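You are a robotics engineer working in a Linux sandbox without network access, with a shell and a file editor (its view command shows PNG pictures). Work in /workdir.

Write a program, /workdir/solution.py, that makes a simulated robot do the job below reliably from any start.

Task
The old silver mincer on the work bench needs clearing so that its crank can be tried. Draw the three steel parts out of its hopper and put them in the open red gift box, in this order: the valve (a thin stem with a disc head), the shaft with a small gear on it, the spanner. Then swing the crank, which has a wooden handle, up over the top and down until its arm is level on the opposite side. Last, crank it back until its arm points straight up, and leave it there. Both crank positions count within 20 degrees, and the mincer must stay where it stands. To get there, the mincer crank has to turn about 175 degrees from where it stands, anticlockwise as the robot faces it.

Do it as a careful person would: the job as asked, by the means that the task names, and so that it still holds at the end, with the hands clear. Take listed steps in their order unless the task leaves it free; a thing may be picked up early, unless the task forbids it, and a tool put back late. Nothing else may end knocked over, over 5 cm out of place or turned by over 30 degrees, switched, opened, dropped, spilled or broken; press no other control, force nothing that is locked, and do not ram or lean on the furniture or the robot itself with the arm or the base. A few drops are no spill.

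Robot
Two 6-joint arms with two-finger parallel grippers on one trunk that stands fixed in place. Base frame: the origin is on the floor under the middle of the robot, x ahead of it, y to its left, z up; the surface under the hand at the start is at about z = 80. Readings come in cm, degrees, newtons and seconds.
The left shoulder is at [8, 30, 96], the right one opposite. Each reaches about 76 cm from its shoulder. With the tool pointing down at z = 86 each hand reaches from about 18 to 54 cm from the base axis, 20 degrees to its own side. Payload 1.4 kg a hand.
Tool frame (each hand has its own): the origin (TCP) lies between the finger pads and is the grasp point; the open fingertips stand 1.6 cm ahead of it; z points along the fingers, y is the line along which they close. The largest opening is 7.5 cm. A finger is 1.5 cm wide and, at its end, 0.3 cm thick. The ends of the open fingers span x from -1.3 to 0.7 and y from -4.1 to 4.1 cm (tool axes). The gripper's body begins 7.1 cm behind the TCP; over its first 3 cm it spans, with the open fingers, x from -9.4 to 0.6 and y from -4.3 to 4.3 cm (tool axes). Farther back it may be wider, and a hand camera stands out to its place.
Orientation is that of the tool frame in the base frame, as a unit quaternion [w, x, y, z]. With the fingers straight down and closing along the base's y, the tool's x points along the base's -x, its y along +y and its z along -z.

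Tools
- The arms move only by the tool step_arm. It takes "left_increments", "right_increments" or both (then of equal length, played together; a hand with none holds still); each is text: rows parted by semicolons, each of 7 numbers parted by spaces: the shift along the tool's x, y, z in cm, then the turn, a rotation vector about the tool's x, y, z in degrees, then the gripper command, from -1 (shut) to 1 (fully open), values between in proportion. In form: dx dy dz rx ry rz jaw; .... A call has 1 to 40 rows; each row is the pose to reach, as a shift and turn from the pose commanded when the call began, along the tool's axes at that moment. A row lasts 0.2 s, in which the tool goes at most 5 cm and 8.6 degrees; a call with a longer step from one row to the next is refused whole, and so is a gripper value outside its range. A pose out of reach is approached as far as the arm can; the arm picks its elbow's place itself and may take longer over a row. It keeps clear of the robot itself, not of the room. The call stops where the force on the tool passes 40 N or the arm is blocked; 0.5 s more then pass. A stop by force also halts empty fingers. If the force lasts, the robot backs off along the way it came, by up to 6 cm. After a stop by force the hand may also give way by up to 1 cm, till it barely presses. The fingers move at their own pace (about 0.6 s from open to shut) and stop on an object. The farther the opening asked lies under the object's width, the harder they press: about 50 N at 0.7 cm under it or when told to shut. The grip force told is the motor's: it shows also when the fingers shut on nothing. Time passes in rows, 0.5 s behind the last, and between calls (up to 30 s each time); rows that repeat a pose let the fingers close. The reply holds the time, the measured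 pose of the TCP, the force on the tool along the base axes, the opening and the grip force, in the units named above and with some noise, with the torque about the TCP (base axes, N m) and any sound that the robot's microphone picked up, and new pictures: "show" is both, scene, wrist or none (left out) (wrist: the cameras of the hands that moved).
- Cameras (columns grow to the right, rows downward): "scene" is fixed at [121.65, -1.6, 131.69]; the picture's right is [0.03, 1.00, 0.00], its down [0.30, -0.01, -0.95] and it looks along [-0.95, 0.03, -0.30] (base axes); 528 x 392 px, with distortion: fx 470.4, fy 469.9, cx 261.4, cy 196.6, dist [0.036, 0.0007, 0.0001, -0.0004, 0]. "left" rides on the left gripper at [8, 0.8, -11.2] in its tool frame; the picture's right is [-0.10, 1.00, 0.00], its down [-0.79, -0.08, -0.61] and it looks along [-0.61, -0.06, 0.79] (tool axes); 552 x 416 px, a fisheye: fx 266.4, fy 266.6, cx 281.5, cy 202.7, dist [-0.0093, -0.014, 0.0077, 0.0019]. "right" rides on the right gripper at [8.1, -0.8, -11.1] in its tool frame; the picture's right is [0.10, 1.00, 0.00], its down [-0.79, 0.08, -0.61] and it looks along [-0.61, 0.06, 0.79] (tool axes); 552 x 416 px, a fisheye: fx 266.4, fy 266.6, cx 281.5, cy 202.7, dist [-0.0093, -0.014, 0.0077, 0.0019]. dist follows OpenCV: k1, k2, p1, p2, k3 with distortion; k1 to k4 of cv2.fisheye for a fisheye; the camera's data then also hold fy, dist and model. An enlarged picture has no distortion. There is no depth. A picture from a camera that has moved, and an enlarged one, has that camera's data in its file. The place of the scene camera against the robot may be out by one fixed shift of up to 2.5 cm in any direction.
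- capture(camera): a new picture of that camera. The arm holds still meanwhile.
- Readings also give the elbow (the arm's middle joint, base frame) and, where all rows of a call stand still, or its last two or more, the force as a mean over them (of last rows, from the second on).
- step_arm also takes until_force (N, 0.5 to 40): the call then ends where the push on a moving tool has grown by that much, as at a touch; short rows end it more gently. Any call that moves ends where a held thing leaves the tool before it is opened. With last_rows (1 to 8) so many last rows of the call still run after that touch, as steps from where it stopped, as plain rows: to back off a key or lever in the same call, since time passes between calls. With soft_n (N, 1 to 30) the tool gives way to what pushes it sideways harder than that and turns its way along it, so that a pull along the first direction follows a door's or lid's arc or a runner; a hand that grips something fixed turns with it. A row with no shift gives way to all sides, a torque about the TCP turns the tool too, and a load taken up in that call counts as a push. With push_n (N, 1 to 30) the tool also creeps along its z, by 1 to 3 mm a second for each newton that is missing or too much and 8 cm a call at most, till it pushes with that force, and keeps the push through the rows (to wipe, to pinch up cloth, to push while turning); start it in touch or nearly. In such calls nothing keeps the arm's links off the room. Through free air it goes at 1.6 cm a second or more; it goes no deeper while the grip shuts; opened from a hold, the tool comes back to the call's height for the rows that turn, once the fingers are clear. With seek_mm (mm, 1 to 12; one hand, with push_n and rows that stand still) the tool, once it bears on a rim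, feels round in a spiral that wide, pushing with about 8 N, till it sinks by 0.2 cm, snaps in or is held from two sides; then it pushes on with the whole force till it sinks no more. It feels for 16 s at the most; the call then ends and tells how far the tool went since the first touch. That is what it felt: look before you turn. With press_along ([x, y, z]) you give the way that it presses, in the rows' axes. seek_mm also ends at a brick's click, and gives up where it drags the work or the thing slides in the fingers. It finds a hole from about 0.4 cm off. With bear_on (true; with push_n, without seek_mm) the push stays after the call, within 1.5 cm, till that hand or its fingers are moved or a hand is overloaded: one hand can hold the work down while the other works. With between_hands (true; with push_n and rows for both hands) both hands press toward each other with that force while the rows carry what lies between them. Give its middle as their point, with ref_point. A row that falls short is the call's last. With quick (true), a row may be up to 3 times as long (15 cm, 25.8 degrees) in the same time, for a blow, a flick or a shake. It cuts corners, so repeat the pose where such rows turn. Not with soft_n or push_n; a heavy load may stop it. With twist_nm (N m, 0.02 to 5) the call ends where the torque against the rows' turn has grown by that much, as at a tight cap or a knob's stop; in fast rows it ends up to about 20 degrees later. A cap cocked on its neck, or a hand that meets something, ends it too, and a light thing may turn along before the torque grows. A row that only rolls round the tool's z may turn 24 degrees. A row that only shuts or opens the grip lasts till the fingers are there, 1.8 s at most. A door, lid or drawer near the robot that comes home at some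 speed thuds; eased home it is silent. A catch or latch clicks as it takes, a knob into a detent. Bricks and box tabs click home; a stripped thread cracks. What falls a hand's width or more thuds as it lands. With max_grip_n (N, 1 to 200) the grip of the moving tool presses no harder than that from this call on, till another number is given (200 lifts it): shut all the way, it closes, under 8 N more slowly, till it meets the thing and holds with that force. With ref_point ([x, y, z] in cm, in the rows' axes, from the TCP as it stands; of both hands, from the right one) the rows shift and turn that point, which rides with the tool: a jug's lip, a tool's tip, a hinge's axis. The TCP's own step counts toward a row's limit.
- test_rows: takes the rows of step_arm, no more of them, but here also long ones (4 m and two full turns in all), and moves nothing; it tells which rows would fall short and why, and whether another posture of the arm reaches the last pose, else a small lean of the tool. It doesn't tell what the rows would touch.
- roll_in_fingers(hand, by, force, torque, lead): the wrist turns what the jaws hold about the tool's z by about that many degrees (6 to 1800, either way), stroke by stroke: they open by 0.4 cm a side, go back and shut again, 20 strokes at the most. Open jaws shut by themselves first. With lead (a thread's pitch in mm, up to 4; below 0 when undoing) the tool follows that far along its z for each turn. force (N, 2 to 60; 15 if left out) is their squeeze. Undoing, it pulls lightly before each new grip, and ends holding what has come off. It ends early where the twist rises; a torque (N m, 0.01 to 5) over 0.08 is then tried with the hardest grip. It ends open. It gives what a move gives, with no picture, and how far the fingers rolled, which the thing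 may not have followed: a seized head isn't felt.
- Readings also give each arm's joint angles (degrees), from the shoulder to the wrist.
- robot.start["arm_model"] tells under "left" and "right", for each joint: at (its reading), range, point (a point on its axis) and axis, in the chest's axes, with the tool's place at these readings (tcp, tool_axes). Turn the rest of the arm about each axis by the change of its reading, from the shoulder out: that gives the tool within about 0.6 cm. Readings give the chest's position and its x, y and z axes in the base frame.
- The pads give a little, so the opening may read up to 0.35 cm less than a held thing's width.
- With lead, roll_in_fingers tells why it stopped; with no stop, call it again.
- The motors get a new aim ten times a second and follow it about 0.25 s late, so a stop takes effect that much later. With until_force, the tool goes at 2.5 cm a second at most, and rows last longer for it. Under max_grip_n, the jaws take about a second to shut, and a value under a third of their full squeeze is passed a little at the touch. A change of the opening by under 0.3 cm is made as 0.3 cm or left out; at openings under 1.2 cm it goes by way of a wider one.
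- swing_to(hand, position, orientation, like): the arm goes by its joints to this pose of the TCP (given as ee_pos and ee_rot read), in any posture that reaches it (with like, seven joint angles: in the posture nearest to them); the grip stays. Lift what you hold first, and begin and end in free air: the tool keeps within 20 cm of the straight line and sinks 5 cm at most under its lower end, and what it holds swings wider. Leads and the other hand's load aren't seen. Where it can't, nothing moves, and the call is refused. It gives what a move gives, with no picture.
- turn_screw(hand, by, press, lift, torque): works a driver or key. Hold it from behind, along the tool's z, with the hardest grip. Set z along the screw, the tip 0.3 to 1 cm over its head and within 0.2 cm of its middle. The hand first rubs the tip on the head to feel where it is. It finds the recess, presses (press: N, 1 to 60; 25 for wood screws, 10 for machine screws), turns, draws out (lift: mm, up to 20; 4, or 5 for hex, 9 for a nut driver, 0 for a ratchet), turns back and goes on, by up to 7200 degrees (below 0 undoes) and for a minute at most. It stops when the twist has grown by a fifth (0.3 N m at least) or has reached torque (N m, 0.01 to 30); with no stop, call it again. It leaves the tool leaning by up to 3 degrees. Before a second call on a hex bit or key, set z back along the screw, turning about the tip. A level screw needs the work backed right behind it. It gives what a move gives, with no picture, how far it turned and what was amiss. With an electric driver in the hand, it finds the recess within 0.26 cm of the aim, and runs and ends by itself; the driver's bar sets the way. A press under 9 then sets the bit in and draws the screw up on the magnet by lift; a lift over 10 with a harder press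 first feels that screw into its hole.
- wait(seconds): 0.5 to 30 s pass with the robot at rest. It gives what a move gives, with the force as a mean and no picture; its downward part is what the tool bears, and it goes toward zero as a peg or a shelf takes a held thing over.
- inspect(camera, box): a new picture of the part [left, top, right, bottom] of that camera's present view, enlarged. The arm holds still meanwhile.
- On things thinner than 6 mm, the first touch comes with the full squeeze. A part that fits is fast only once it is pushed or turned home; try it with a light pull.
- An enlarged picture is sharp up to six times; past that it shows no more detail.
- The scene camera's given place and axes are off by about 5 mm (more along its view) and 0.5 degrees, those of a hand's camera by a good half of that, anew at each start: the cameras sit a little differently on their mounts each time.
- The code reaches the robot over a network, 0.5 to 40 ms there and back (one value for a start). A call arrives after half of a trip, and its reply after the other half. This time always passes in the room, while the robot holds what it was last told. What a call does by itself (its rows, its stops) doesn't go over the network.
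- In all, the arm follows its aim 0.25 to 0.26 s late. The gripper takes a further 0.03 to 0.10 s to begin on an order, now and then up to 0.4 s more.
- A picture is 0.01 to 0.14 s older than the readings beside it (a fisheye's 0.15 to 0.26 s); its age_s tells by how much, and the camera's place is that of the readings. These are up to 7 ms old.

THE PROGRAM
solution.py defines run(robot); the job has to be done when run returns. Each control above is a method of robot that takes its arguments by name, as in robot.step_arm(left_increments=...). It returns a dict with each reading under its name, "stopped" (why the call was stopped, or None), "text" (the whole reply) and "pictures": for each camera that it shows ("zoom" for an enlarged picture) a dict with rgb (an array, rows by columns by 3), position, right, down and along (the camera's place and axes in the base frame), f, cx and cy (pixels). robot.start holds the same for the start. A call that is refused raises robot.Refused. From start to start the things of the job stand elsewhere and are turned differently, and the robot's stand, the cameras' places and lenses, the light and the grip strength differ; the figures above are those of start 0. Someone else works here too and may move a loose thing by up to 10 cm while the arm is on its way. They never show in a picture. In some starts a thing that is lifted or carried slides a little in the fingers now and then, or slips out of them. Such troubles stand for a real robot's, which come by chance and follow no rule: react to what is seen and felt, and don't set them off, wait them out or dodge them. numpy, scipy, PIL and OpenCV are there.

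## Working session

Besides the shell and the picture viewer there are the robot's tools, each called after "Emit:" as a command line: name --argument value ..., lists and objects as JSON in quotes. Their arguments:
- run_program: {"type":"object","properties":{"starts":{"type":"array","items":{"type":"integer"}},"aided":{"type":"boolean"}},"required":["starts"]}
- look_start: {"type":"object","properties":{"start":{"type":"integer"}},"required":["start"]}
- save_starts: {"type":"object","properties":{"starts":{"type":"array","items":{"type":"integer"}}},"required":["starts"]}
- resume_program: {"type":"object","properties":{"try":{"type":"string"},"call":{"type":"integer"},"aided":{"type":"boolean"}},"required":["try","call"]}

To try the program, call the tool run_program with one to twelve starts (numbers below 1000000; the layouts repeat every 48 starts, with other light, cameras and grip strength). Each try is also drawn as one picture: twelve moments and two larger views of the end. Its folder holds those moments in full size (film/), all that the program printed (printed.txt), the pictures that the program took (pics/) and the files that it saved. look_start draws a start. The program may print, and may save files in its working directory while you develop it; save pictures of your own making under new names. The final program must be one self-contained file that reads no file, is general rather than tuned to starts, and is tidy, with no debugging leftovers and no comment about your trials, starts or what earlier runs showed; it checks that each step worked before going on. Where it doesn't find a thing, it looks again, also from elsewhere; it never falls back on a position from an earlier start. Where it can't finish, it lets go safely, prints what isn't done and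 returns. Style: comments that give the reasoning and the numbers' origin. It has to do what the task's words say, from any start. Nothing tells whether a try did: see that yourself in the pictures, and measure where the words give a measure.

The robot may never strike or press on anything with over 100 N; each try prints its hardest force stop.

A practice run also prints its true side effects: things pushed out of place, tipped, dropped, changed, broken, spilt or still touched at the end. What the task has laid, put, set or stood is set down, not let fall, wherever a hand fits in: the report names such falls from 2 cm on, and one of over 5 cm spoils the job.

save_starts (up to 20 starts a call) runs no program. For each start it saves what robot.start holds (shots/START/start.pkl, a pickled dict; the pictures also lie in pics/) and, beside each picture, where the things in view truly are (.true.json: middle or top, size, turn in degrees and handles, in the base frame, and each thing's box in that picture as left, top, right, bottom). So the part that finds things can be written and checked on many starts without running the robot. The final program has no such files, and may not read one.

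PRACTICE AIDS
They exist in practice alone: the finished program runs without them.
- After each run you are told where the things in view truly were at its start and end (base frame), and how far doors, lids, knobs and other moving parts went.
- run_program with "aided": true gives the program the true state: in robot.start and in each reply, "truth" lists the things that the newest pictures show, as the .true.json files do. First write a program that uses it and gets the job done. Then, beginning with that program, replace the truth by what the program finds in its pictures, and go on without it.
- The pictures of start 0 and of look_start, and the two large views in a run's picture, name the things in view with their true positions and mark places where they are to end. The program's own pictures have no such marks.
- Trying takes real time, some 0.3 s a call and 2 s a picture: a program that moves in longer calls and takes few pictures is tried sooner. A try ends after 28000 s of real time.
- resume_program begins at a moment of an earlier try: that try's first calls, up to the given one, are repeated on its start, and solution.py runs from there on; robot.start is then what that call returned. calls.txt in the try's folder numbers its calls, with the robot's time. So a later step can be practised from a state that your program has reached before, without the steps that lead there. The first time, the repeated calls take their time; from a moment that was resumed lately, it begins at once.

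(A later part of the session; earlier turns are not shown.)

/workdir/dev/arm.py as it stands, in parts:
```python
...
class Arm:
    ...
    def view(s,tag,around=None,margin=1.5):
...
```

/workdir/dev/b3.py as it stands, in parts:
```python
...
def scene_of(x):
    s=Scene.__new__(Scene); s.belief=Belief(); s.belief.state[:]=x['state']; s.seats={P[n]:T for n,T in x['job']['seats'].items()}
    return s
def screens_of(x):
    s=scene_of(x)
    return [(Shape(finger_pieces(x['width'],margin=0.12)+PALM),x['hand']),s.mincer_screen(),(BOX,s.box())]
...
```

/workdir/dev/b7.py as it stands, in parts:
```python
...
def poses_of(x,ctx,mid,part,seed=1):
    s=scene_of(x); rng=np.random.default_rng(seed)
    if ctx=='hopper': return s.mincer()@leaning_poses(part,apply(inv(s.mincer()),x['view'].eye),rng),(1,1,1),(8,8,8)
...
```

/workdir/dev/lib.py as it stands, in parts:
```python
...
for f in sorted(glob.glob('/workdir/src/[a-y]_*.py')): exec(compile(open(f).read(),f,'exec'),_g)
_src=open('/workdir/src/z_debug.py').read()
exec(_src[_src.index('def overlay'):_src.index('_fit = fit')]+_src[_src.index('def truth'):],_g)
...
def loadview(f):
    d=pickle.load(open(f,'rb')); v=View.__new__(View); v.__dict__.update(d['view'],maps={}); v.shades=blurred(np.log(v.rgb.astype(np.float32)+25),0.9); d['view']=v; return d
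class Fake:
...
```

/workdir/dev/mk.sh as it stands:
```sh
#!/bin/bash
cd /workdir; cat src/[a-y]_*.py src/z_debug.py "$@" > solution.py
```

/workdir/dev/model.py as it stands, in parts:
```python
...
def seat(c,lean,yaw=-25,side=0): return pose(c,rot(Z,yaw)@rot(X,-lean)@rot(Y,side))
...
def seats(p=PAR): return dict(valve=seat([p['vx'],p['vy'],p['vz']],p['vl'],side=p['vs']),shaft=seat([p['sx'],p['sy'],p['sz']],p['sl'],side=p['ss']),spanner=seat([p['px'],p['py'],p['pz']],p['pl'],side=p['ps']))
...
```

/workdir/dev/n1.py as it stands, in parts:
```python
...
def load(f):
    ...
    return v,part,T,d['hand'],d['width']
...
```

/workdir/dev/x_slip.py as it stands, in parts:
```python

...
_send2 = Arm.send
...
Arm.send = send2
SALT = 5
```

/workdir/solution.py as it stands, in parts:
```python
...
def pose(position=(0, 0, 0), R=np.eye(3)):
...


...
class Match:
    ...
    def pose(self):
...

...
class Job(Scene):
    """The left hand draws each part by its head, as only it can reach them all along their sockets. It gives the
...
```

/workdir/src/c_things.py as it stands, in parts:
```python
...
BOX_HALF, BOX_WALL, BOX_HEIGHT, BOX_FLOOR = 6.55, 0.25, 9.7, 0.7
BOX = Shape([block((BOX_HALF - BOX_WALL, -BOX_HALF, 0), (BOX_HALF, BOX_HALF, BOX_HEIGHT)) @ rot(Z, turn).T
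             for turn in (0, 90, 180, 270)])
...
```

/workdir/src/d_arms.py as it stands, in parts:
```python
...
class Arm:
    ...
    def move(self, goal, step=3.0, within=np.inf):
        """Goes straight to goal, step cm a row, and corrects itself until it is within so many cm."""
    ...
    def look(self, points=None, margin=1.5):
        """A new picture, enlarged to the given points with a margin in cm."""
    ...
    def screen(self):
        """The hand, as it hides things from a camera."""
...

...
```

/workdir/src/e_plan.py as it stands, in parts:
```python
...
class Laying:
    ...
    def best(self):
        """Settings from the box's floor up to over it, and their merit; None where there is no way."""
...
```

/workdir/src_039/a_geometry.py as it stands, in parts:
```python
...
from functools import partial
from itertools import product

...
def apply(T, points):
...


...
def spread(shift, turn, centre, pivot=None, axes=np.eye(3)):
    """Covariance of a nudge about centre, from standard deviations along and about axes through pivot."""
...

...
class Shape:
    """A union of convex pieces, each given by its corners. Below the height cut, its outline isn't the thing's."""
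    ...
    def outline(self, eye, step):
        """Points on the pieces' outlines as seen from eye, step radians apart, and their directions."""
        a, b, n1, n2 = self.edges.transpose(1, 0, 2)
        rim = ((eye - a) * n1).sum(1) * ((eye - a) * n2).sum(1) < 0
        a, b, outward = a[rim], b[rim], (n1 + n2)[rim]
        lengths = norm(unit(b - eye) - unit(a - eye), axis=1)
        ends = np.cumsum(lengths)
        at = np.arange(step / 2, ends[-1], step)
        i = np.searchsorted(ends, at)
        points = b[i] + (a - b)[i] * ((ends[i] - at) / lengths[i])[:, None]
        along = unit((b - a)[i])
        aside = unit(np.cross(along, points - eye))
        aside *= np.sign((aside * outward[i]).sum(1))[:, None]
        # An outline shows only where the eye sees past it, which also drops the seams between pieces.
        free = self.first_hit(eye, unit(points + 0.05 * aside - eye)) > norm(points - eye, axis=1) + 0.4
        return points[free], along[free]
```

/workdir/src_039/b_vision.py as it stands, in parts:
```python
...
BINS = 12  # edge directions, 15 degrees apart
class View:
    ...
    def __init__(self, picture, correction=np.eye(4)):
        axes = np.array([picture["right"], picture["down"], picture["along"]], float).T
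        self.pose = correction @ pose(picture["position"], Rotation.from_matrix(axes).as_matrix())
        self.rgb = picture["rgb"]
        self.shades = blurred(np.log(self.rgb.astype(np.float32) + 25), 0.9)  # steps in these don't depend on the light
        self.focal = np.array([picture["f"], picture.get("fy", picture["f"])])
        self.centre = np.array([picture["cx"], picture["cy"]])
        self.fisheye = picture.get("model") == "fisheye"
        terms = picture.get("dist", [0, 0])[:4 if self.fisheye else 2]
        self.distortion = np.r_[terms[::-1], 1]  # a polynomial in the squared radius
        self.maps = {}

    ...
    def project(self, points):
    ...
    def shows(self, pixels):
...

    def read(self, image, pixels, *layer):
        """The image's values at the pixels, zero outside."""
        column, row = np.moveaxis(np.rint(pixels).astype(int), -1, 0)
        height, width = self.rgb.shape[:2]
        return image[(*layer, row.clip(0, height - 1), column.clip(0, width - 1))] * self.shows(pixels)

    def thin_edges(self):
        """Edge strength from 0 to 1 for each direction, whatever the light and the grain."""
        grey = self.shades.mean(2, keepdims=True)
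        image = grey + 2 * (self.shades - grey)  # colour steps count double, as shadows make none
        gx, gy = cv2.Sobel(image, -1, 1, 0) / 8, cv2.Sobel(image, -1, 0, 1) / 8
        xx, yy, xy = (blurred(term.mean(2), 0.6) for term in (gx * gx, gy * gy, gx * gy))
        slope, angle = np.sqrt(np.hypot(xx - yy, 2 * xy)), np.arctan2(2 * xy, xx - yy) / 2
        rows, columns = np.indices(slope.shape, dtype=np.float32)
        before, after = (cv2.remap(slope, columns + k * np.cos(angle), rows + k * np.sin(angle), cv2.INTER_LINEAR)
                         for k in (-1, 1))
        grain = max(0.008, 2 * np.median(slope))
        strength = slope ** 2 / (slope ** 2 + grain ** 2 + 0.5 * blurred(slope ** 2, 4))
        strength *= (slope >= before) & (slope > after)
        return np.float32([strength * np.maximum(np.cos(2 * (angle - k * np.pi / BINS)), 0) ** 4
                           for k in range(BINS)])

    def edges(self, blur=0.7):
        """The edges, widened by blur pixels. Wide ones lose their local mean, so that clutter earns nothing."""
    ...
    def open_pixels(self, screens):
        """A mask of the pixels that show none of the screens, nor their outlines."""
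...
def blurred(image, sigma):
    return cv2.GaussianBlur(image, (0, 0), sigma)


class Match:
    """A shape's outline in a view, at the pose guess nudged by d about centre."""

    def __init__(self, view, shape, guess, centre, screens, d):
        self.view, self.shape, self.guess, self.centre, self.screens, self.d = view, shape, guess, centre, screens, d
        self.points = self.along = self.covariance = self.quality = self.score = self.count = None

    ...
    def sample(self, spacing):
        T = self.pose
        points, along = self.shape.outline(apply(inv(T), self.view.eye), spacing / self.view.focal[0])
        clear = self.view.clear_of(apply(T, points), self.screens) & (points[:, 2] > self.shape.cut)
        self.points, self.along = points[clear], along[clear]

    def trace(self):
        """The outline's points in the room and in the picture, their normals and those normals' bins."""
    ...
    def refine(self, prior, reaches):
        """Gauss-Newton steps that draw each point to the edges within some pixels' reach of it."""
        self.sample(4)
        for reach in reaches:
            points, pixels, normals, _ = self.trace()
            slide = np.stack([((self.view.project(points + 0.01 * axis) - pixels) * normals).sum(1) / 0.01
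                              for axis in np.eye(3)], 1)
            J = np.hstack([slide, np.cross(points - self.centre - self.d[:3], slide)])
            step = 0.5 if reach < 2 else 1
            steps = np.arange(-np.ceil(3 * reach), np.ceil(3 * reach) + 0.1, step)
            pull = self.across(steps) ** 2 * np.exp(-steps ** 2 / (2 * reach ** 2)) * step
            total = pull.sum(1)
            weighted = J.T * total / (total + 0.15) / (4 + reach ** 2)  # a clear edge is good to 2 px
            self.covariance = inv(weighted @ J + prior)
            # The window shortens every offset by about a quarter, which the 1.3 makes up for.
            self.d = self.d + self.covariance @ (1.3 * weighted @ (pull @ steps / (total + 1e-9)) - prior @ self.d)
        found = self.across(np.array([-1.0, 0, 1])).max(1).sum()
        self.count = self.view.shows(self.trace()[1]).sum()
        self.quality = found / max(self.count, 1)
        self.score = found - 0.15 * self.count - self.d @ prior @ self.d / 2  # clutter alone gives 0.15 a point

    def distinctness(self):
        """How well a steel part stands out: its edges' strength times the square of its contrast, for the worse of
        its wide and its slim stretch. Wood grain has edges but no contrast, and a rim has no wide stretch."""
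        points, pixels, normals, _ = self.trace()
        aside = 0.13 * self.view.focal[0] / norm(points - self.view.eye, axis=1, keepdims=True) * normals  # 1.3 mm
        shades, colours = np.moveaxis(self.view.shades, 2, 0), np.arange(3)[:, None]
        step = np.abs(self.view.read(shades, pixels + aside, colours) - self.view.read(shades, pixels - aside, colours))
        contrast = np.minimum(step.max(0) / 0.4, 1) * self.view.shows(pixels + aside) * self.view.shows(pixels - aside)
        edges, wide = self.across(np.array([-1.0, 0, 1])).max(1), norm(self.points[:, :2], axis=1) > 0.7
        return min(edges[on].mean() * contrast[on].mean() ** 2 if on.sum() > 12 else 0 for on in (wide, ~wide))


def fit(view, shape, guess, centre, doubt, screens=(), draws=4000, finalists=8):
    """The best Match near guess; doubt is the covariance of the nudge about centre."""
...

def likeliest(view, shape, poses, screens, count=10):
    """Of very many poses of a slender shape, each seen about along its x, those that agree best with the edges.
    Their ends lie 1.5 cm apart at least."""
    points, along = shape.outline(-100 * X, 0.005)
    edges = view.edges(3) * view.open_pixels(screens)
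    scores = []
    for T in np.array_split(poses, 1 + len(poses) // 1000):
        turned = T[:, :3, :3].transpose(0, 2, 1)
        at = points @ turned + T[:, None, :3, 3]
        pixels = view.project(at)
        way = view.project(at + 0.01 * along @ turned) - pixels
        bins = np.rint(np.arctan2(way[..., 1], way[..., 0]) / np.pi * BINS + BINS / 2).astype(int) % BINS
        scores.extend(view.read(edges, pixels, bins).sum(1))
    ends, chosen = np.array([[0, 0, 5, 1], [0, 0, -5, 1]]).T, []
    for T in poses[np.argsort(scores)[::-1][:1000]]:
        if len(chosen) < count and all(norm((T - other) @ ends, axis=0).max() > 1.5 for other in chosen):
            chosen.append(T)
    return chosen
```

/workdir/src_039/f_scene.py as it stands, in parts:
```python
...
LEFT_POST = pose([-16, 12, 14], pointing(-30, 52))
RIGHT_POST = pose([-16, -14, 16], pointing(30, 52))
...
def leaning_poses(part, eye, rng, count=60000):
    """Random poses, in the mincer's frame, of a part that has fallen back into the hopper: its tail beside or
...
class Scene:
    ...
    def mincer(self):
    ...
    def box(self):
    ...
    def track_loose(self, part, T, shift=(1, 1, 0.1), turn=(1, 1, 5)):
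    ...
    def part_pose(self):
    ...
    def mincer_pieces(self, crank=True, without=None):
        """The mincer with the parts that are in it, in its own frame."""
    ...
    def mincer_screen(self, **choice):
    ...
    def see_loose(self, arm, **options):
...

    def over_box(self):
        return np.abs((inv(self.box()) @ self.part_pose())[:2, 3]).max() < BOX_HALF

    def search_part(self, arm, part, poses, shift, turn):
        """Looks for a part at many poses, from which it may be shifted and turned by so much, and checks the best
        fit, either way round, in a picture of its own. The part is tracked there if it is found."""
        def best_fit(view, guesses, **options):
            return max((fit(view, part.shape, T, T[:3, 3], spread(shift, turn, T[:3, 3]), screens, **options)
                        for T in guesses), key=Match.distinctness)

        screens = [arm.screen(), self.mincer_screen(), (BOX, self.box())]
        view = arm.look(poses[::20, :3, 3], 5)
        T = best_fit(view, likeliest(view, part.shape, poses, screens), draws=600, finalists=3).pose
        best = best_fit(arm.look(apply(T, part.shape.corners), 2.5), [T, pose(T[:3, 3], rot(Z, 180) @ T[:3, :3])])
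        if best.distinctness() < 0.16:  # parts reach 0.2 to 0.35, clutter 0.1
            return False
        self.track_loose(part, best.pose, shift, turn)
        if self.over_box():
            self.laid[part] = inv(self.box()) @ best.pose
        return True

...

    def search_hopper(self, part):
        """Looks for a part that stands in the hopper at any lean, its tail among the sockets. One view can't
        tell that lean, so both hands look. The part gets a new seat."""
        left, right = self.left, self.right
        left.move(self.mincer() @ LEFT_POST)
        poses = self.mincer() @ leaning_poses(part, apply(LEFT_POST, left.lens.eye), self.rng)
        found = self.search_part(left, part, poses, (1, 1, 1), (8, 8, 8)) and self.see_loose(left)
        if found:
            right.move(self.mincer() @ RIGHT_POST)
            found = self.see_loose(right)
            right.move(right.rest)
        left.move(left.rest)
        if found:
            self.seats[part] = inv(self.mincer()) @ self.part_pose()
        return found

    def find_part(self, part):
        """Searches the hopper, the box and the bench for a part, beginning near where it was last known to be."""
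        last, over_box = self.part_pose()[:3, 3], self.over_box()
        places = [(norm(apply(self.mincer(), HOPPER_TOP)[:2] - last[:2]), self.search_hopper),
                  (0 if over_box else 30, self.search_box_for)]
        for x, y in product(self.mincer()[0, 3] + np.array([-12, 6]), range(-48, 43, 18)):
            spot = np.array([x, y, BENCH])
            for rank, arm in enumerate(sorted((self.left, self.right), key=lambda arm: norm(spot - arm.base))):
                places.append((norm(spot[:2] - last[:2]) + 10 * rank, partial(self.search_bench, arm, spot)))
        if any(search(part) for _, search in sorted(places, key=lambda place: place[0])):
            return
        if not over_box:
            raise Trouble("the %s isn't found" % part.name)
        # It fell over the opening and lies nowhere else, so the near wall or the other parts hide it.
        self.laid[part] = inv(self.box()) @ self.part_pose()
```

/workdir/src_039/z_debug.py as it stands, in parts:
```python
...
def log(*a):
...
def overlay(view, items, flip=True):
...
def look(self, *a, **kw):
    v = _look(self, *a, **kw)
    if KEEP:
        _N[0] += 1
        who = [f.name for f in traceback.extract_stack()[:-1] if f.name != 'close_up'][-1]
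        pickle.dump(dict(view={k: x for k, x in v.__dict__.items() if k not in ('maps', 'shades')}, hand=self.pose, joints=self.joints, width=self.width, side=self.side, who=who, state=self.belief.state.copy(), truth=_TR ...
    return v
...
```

View /workdir/dev/m.png

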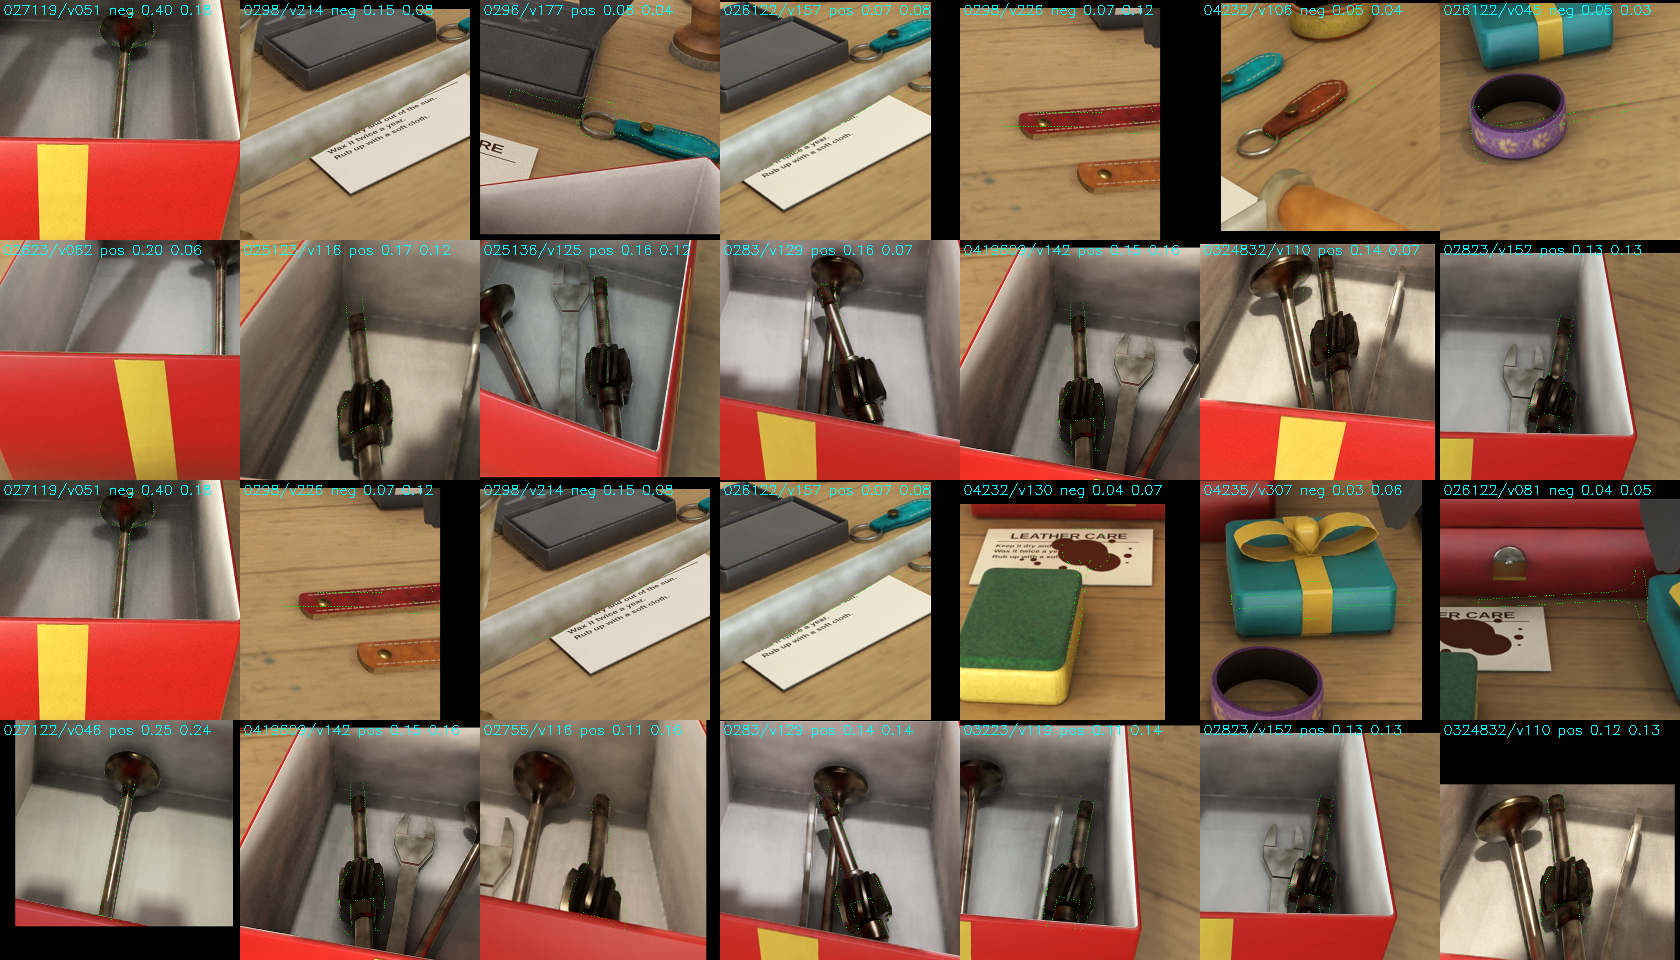

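```bash
cd /workdir; cp -r src src_042; python - <<'EOF'
import re
def sub(f,a,b):
    s=open(f).read(); assert s.count(a)==1,(f,a,s.count(a)); open(f,'w').write(s.replace(a,b))
sub('src/a_geometry.py','''"""Points on the pieces' outlines as seen from eye, step radians apart, and their directions."""''',
 '''"""Points on the outline as seen from eye, step radians apart, with the directions along it and outward."""''')
sub('src/a_geometry.py','return points[free], along[free]','return points[free], along[free], aside[free]')
f='src/b_vision.py'
sub(f,'''        self.shades = blurred(np.log(self.rgb.astype(np.float32) + 25), 0.9)  # steps in these don't depend on the light
''','''        shades = blurred(np.log(self.rgb.astype(np.float32) + 25), 0.9)  # steps in these don't depend on the light
        self.grey = shades.mean(2, keepdims=True)
        self.hue = shades - self.grey  # shadows make no steps in this
''')
sub(f,'''    def read(self, image, pixels, *layer):
        """The image's values at the pixels, zero outside."""
        column, row = np.moveaxis(np.rint(pixels).astype(int), -1, 0)
        height, width = self.rgb.shape[:2]
        return image[(*layer, row.clip(0, height - 1), column.clip(0, width - 1))] * self.shows(pixels)
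''','''    def index(self, pixels):
        column, row = np.moveaxis(np.rint(pixels).astype(int), -1, 0)
        return row.clip(0, self.rgb.shape[0] - 1), column.clip(0, self.rgb.shape[1] - 1)

    def read(self, image, pixels, *layer):
        """The image's values at the pixels, zero outside."""
        return image[(*layer, *self.index(pixels))] * self.shows(pixels)

    def colours(self, pixels):
        """Grey steel may be as bright as the orange bench, so the hue counts four times in these."""
        return self.grey[self.index(pixels)] + 4 * self.hue[self.index(pixels)]
''')
sub(f,'''        grey = self.shades.mean(2, keepdims=True)
        image = grey + 2 * (self.shades - grey)  # colour steps count double, as shadows make none
''','''        image = self.grey + 2 * self.hue
''')
sub(f,'''    return cv2.GaussianBlur(image, (0, 0), sigma)
''','''    return cv2.GaussianBlur(image, (0, 0), sigma)


def unlike(colours, others):
    """How much colours differ, from 0 to 1. The step at a shadow's edge, about 0.3, gives a half."""
    step = ((colours - others) ** 2).mean(-1)
    return step / (step + 0.3 ** 2)
''')
sub(f,'''        self.points = self.along = self.covariance''','''        self.points = self.along = self.aside = self.covariance''')
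sub(f,'''        points, along = self.shape.outline(apply(inv(T), self.view.eye), spacing / self.view.focal[0])
''','''        points, along, aside = self.shape.outline(apply(inv(T), self.view.eye), spacing / self.view.focal[0])
''')
sub(f,'self.points, self.along = points[clear], along[clear]','self.points, self.along, self.aside = points[clear], along[clear], aside[clear]')
s=open(f).read()
a=s.index("        points, pixels, normals, _ = self.trace()\n        aside = 0.13"); b=s.index("        edges, wide = ")
s=s[:a]+'''        inside, outside = (self.view.project(apply(self.pose, self.points + by * self.aside)) for by in (-0.13, 0.25))
        contrast = unlike(self.view.colours(inside), self.view.colours(outside)) * self.view.shows(outside)
'''+s[b:]
a=s.index("def likeliest"); b=s.index("    ends, chosen = ")
s=s[:a]+'''def likeliest(view, shape, poses, screens, count=16):
    """Of very many poses of a slender shape, each seen about along its x, those that agree best with the edges
    and stand out most from an even ground. Their ends lie 1.5 cm apart at least."""
    points, along, aside = shape.outline(-100 * X, 0.005)
    marks = np.array([points, points + 0.01 * along, points - 0.25 * aside, points + 0.7 * aside])[:, None]
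    free, scores = view.open_pixels(screens), []
    for T in np.array_split(poses, 1 + len(poses) // 1000):
        on, ahead, inside, outside = view.project(marks @ T[:, :3, :3].transpose(0, 2, 1) + T[:, None, :3, 3])
        bins = np.rint(np.arctan2(*(ahead - on).T[::-1]).T / np.pi * BINS + BINS / 2).astype(int) % BINS
        shown = view.read(free, inside) * view.read(free, outside)
        inside, outside = view.colours(inside), view.colours(outside)
        ground = (shown[:, None] @ outside) / (shown.sum(1)[:, None, None] + 1e-9)
        merits = view.read(view.edges(3), on, bins), unlike(inside, ground) - unlike(outside, ground)
        scores.extend(np.maximum((merits * shown).sum(2), 0).prod(0))
'''+s[b:]
open(f,'w').write(s)
sub('dev/lib.py',"v.shades=blurred(np.log(v.rgb.astype(np.float32)+25),0.9);","v.shades=blurred(np.log(v.rgb.astype(np.float32)+25),0.9); v.grey=v.shades.mean(2,keepdims=True); v.hue=v.shades-v.grey;")
sub('src/z_debug.py',"('maps', 'shades')","('maps', 'grey', 'hue')")
EOF
cat > dev/b14.py <<'EOF'
import sys; sys.path.insert(0,'dev')
from b9 import *
import time
def best_fit(view,part,guesses,shift,turn,sc,k=1,**kw):
    return max((fit(view,part.shape,T,T[:3,3],spread(np.array(shift)*k,turn,T[:3,3]),sc,**kw) for T in guesses),key=Match.distinctness)
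def one3(o):
    x=loadview(o['f']); view=x['view']; part=P[o['part']]; sc=screens_of(x); t=time.time()
    poses,shift,turn=poses_of(x,o['ctx'],o['mid'],part)
    poses=poses[poses[:,0,3]>scene_of(x).mincer()[0,3]-19]
    if len(poses)<100: return []
    ch=likeliest(view,part.shape,poses,sc); t=time.time()-t
    out=[]
    for k in (1,0.6):
        m=best_fit(view,part,ch,shift,turn,sc,k,draws=600,finalists=3); out.append((m.distinctness(),m.pose,t))
    return out
if __name__=='__main__':
    res=Pool(2).map(one3,pos,2); pickle.dump(res,open('dev/b14.pkl','wb'))
    for j in (0,1):
      for ctx in ('bench','box','hopper'):
        r=[(o,a[j]) for o,a in zip(pos,res) if o['ctx']==ctx and a]; ok=[norm((a[1][:3,3]-o['c'])[:2])<2.6 for o,a in r]
        print(j,ctx,len(r),sum(ok),np.sort([a[0] for (o,a),k in zip(r,ok) if k]),[(o['f'][5:-4],round(float(a[0]),2)) for (o,a),k in zip(r,ok) if not k])
    print(np.mean([a[0][2] for a in res if a]))
EOF
time OMP_NUM_THREADS=1 timeout 570 python dev/b14.py
```

```text
0 bench 47 38 [0.05 0.08 0.09 0.1  0.1  0.11 0.12 0.12 0.12 0.13 0.13 0.13 0.13 0.14 0.14 0.15 0.15 0.15 0.15 0.15 0.16 0.17 0.18 0.18 0.18 0.2  0.2  0.21 0.23 0.23 0.24 0.24 0.25
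 0.25 0.27 0.29 0.3  0.34] [('026_start122/v028', 0.0), ('026_start122/v036', 0.0), ('026_start122/v156', 0.0), ('026_start23/v083', 0.0), ('026_start23/v087', 0.05), ('026_start23/v103', 0.01), ('042_start35/v105', 0.01), ('042_start38/v061', 0.0), ('042_start38/v073', 0.0)]
0 box 30 21 [0.14 0.17 0.18 0.18 0.19 0.19 0.19 0.19 0.2  0.21 0.22 0.22 0.23 0.23 0.23 0.23 0.25 0.27 0.27 0.28 0.3 ] [('025_start122/v117', 0.04), ('025_start126/v121', 0.06), ('026_start55/v061', 0.08), ('027_start22/v115', 0.19), ('027_start55/v115', 0.2), ('028_start3/v128', 0.09), ('032_start125/v131', 0.03), ('032_start4832/v109', 0.1), ('041_start9615/v109', 0.08)]
0 hopper 3 1 [0.18] [('026_start7/v101', 0.16), ('042_start39/v039', 0.12)]
1 bench 47 39 [0.01 0.06 0.07 0.09 0.1  0.1  0.11 0.11 0.12 0.12 0.12 0.13 0.14 0.14 0.14 0.14 0.15 0.15 0.16 0.16 0.16 0.17 0.17 0.17 0.17 0.18 0.19 0.2  0.2  0.21 0.22 0.22 0.24
 0.24 0.24 0.25 0.26 0.32 0.35] [('026_start122/v028', 0.0), ('026_start122/v036', 0.0), ('026_start122/v156', 0.0), ('026_start23/v083', 0.0), ('026_start23/v087', 0.08), ('026_start23/v103', 0.01), ('042_start38/v061', 0.0), ('042_start38/v073', 0.0)]
1 box 30 22 [0.03 0.15 0.15 0.16 0.16 0.18 0.18 0.18 0.19 0.21 0.21 0.21 0.22 0.22 0.23 0.23 0.24 0.24 0.24 0.26 0.27 0.32] [('025_start126/v121', 0.07), ('026_start55/v061', 0.08), ('027_start22/v115', 0.21), ('027_start55/v115', 0.04), ('028_start3/v128', 0.09), ('032_start125/v131', 0.13), ('032_start4832/v109', 0.1), ('041_start9615/v109', 0.08)]
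1 hopper 3 1 [0.18] [('026_start7/v101', 0.08), ('042_start39/v039', 0.11)]
1.4052130550146102
real	2m3.108s
user	3m58.946s
sys	0m2.305s
```

```bash
cd /workdir; cat > dev/b15.py <<'EOF'
import sys; sys.path.insert(0,'dev')
from b9 import *
res=pickle.load(open('dev/b14.pkl','rb')); ims=[]
for o,a in zip(pos,res):
    if o['ctx']=='hopper':
        print(o['f'],o['t'],[r[1][:3,3] for r in a],[r[1][:3,2] for r in a])
        x=loadview(o['f']); v=x['view']; part=P[o['part']]
        ims.append(overlay(v,[(part.shape,a[0][1],(0,255,0),screens_of(x)),(part.shape,a[1][1],(255,0,255),screens_of(x))]))
        x=loadview(o['f2']); ims.append(x['view'].rgb[::-1,::-1,::-1])
cv2.imwrite('dev/m.png',np.vstack([np.hstack(ims[0::2]),np.hstack(ims[1::2])]))
EOF
python dev/b15.py
```

```text
runs/026_start7/v101.pkl {'name': 'old spanner', 'centre': [66.9, 2.5, 94.9], 'size': [2.4, 0.4, 9.8], 'yaw': 85.0, 'tilt': 56, 'foot_top_z': [91.2, 98.7]} [array([66.26, -4.98, 98.76]), array([63.98, -1.02, 99.38])] [array([ 0.49, -0.2 ,  0.85]), array([-0.  ,  0.18,  0.98])]
runs/029_start5/v070.pkl {'name': 'pinion shaft', 'centre': [64.6, -0.1, 97.0], 'size': [2.3, 2.3, 11.3], 'yaw': 60.0, 'tilt': 33, 'foot_top_z': [91.4, 102.6]} [array([65.7 , -0.66, 97.08]), array([65.27, -0.29, 97.18])] [array([ 0.06, -0.51,  0.86]), array([ 0.07, -0.52,  0.85])]
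runs/042_start39/v039.pkl {'name': 'engine valve', 'centre': [73.9, 0.3, 95.6], 'size': [3.5, 3.5, 10.8], 'yaw': 68.0, 'tilt': 49, 'foot_top_z': [90.3, 100.9]} [array([72.63, -3.29, 99.62]), array([74.17, -3.47, 99.76])] [array([ 0.36, -0.2 ,  0.91]), array([ 0.05, -0.03,  1.  ])]
```

View /workdir/dev/m.png

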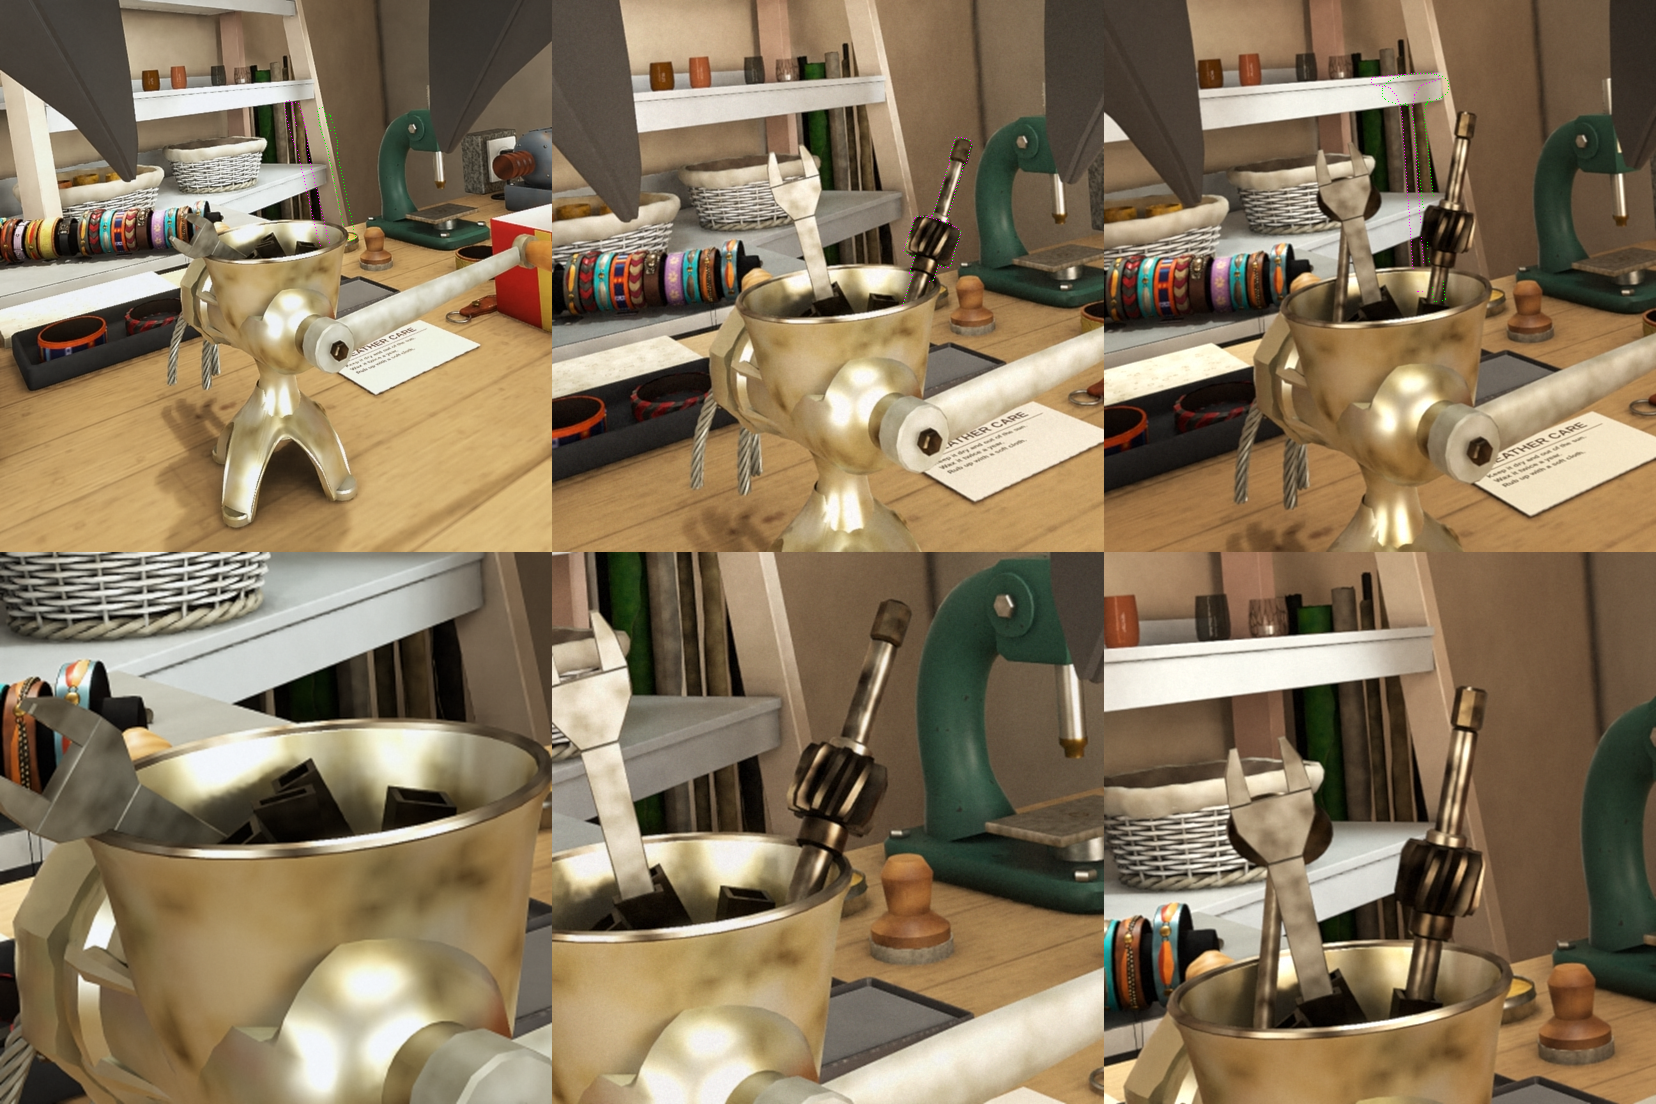

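```bash
cd /workdir; python - <<'EOF'
def sub(f,a,b):
    s=open(f).read(); assert s.count(a)==1,(f,a,s.count(a)); open(f,'w').write(s.replace(a,b))
f='src/f_scene.py'
sub(f,'''    def over_box(self):
        return np.abs((inv(self.box()) @ self.part_pose())[:2, 3]).max() < BOX_HALF
''','''    def over_box(self, T):
        return np.abs((inv(self.box()) @ T)[:2, 3]).max() < BOX_HALF
''')
sub(f,'''        screens = [arm.screen(), self.mincer_screen(), (BOX, self.box())]
        view = arm.look(poses''','''        screens = [arm.screen(), (Shape(self.mincer_pieces()), self.mincer()), (BOX, self.box())]
        view = arm.look(poses''')
sub(f,'''        if best.distinctness() < 0.16:  # parts reach 0.2 to 0.35, clutter 0.1
            return False
        self.track_loose(part, best.pose, shift, turn)
        if self.over_box():
''','''        # A part reaches 0.12 to 0.35, the things on the bench 0.08, and another part in the box 0.14.
        if best.distinctness() < (0.16 if self.over_box(best.pose) else 0.1):
            return False
        self.track_loose(part, best.pose, shift, turn)
        if self.over_box(best.pose):
''')
s=open(f).read()
a=s.index("    def search_hopper"); b=s.index("    def find_part")
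s=s[:a]+'''    def search_hopper(self, part):
        """Looks for a part that stands in the hopper at any lean, its tail among the sockets. One view can't
        tell that lean, so a hand that finds it has the other look too. The part gets a new seat."""
        posts = {self.left: LEFT_POST, self.right: RIGHT_POST}
        for first, second in permutations(posts):
            first.move(self.mincer() @ posts[first])
            poses = self.mincer() @ leaning_poses(part, apply(posts[first], first.lens.eye), self.rng)
            found = self.search_part(first, part, poses, (1, 1, 1), (8, 8, 8)) and self.see_loose(first)
            if found:
                second.move(self.mincer() @ posts[second])
                found = self.see_loose(second)
                second.move(second.rest)
            first.move(first.rest)
            if found:
                self.seats[part] = inv(self.mincer()) @ self.part_pose()
                return True
        return False

'''+s[b:]
open(f,'w').write(s)
sub(f,"last, over_box = self.part_pose()[:3, 3], self.over_box()","last, over_box = self.part_pose()[:3, 3], self.over_box(self.part_pose())")
sub(f,"np.array([-12, 6]), range(-48, 43, 18)):","np.array([-7, 11]), range(-48, 43, 18)):  # from the bench's edge on")
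sub('src/a_geometry.py','from itertools import product','from itertools import permutations, product')
sub('dev/b14.py',"sc=screens_of(x); t=time.time()","sc=screens_of(x); sc[1]=(Shape(scene_of(x).mincer_pieces()),sc[1][1]); t=time.time()")
EOF
time OMP_NUM_THREADS=1 timeout 570 python dev/b14.py
```

```text
0 bench 47 43 [0.06 0.06 0.08 0.09 0.1  0.1  0.11 0.11 0.11 0.11 0.11 0.12 0.12 0.12 0.13 0.13 0.13 0.13 0.14 0.14 0.15 0.15 0.15 0.15 0.15 0.16 0.17 0.18 0.18 0.18 0.2  0.2  0.21
 0.23 0.23 0.24 0.24 0.25 0.25 0.27 0.29 0.3  0.34] [('026_start122/v156', 0.0), ('026_start23/v083', 0.03), ('042_start38/v061', 0.0), ('042_start38/v073', 0.01)]
0 box 30 21 [0.14 0.17 0.18 0.18 0.19 0.19 0.19 0.19 0.2  0.21 0.22 0.22 0.23 0.23 0.23 0.23 0.25 0.27 0.27 0.28 0.3 ] [('025_start122/v117', 0.04), ('025_start126/v121', 0.06), ('026_start55/v061', 0.08), ('027_start22/v115', 0.19), ('027_start55/v115', 0.2), ('028_start3/v128', 0.09), ('032_start125/v131', 0.03), ('032_start4832/v109', 0.1), ('041_start9615/v109', 0.08)]
0 hopper 3 1 [0.18] [('026_start7/v101', 0.16), ('042_start39/v039', 0.12)]
1 bench 47 44 [0.02 0.06 0.07 0.08 0.08 0.09 0.1  0.1  0.11 0.11 0.11 0.11 0.12 0.12 0.12 0.13 0.13 0.14 0.14 0.14 0.14 0.15 0.15 0.16 0.16 0.16 0.17 0.17 0.17 0.17 0.18 0.19 0.2
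 0.2  0.21 0.22 0.22 0.24 0.24 0.24 0.25 0.26 0.32 0.35] [('026_start122/v156', 0.0), ('042_start38/v061', 0.0), ('042_start38/v073', 0.01)]
1 box 30 22 [0.03 0.15 0.15 0.16 0.16 0.18 0.18 0.18 0.19 0.21 0.21 0.21 0.22 0.22 0.23 0.23 0.24 0.24 0.24 0.26 0.27 0.32] [('025_start126/v121', 0.07), ('026_start55/v061', 0.08), ('027_start22/v115', 0.21), ('027_start55/v115', 0.04), ('028_start3/v128', 0.09), ('032_start125/v131', 0.13), ('032_start4832/v109', 0.1), ('041_start9615/v109', 0.08)]
1 hopper 3 1 [0.18] [('026_start7/v101', 0.08), ('042_start39/v039', 0.11)]
1.3746718525886537
real	1m58.694s
user	3m50.812s
sys	0m1.934s
```

```bash
cd /workdir; cat > dev/x_short.py <<'EOF'

# drill: a part that is twice out of reach or not found is skipped, and the crank is left out
_clear = Job.clear
_BAD = {}
def clear2(self, part):
    try: return _clear(self, part)
    except Trouble as t:
        if "isn't found" in str(t) or 'no hand' in str(t):
            _BAD[part.name] = _BAD.get(part.name, 0) + 1
            if _BAD[part.name] >= 2:
                log('FAULT skipped', part.name, str(t)); print('SKIPPED', part.name); self.laid[part] = pose([0, 0, -50]); self.seats.pop(part, None); return
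        raise
Job.clear = clear2
Job.push_crank = lambda self, goal: None
Job.crank_back = lambda self: None
EOF
sed -i 's/^SALT = 5/SALT = 11/' dev/x_slip.py
bash dev/mk.sh dev/x_slip.py dev/x_short.py; python -c "import ast;ast.parse(open('solution.py').read())"; cat dev/sm.py
```

```text
import sys,glob,re,collections
V='-v' in sys.argv; Q='-q' in sys.argv
for pat in [a for a in sys.argv[1:] if a[0]!='-']:
  for run in sorted(glob.glob('/workdir/runs/%s*'%pat)):
    print('==',run.split('/')[-1]); q=collections.defaultdict(list); t=0; notes=collections.defaultdict(list)
    for l in open(run+'/log.txt'):
        m=re.match(r'  fit (\d+) (\w+) q ([\d.]+) n (\d+).*chi ([\d.]+)',l)
        if m:
            if m[2]!="search_part": q[m[2]].append('%s%s'%(m[3][2:],'(#%s chi%.0f)'%(m[1],float(m[5])) if float(m[3])<.33 or float(m[5])>20 else ''))
            continue
        m=re.match(r'\s+([\d.]+) [lr] n',l)
        if m: t=m[1]; continue
        m=re.match(r'  move (\w+) (\w+) \[(.*?)\] err \[(.*?)\]',l)
        if m:
            if sum(float(x)**2 for x in m[4].split())>(1.6**2): print('  ',t,l.strip()[:120])
            continue
        if l.startswith("DIST"): notes["dist"].append("#%s:%s"%(l.split()[1],l.split()[2][2:])) if float(l.split()[2])>.09 else None; continue
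        m=re.match(r'NOTE (laying|seems_slid|descend|find_crank|swing|push_crank|search_floor) (.*)',l)
        if m:
            if m[2]!='None': notes[m[1]].append(re.sub(r'np.float64|, array.*|[()]','',m[2]).replace(', ','>'))
            continue
        if re.match(r'(STOP|TROUBLE|REACH|HEARD|FAULT|NOTE find_part|NOTE set_down|.*Error'+('|NOTE|> )' if V else ')'),l): print('  ',t,l.strip()[:170])
    print('   ',' | '.join('%s %s'%(k,' '.join(v)) for k,v in notes.items()))
    for k,v in q.items():
        v=v if Q else [x for x in v if '#' in x]
        if v: print('   ',k,' '.join(v))
```

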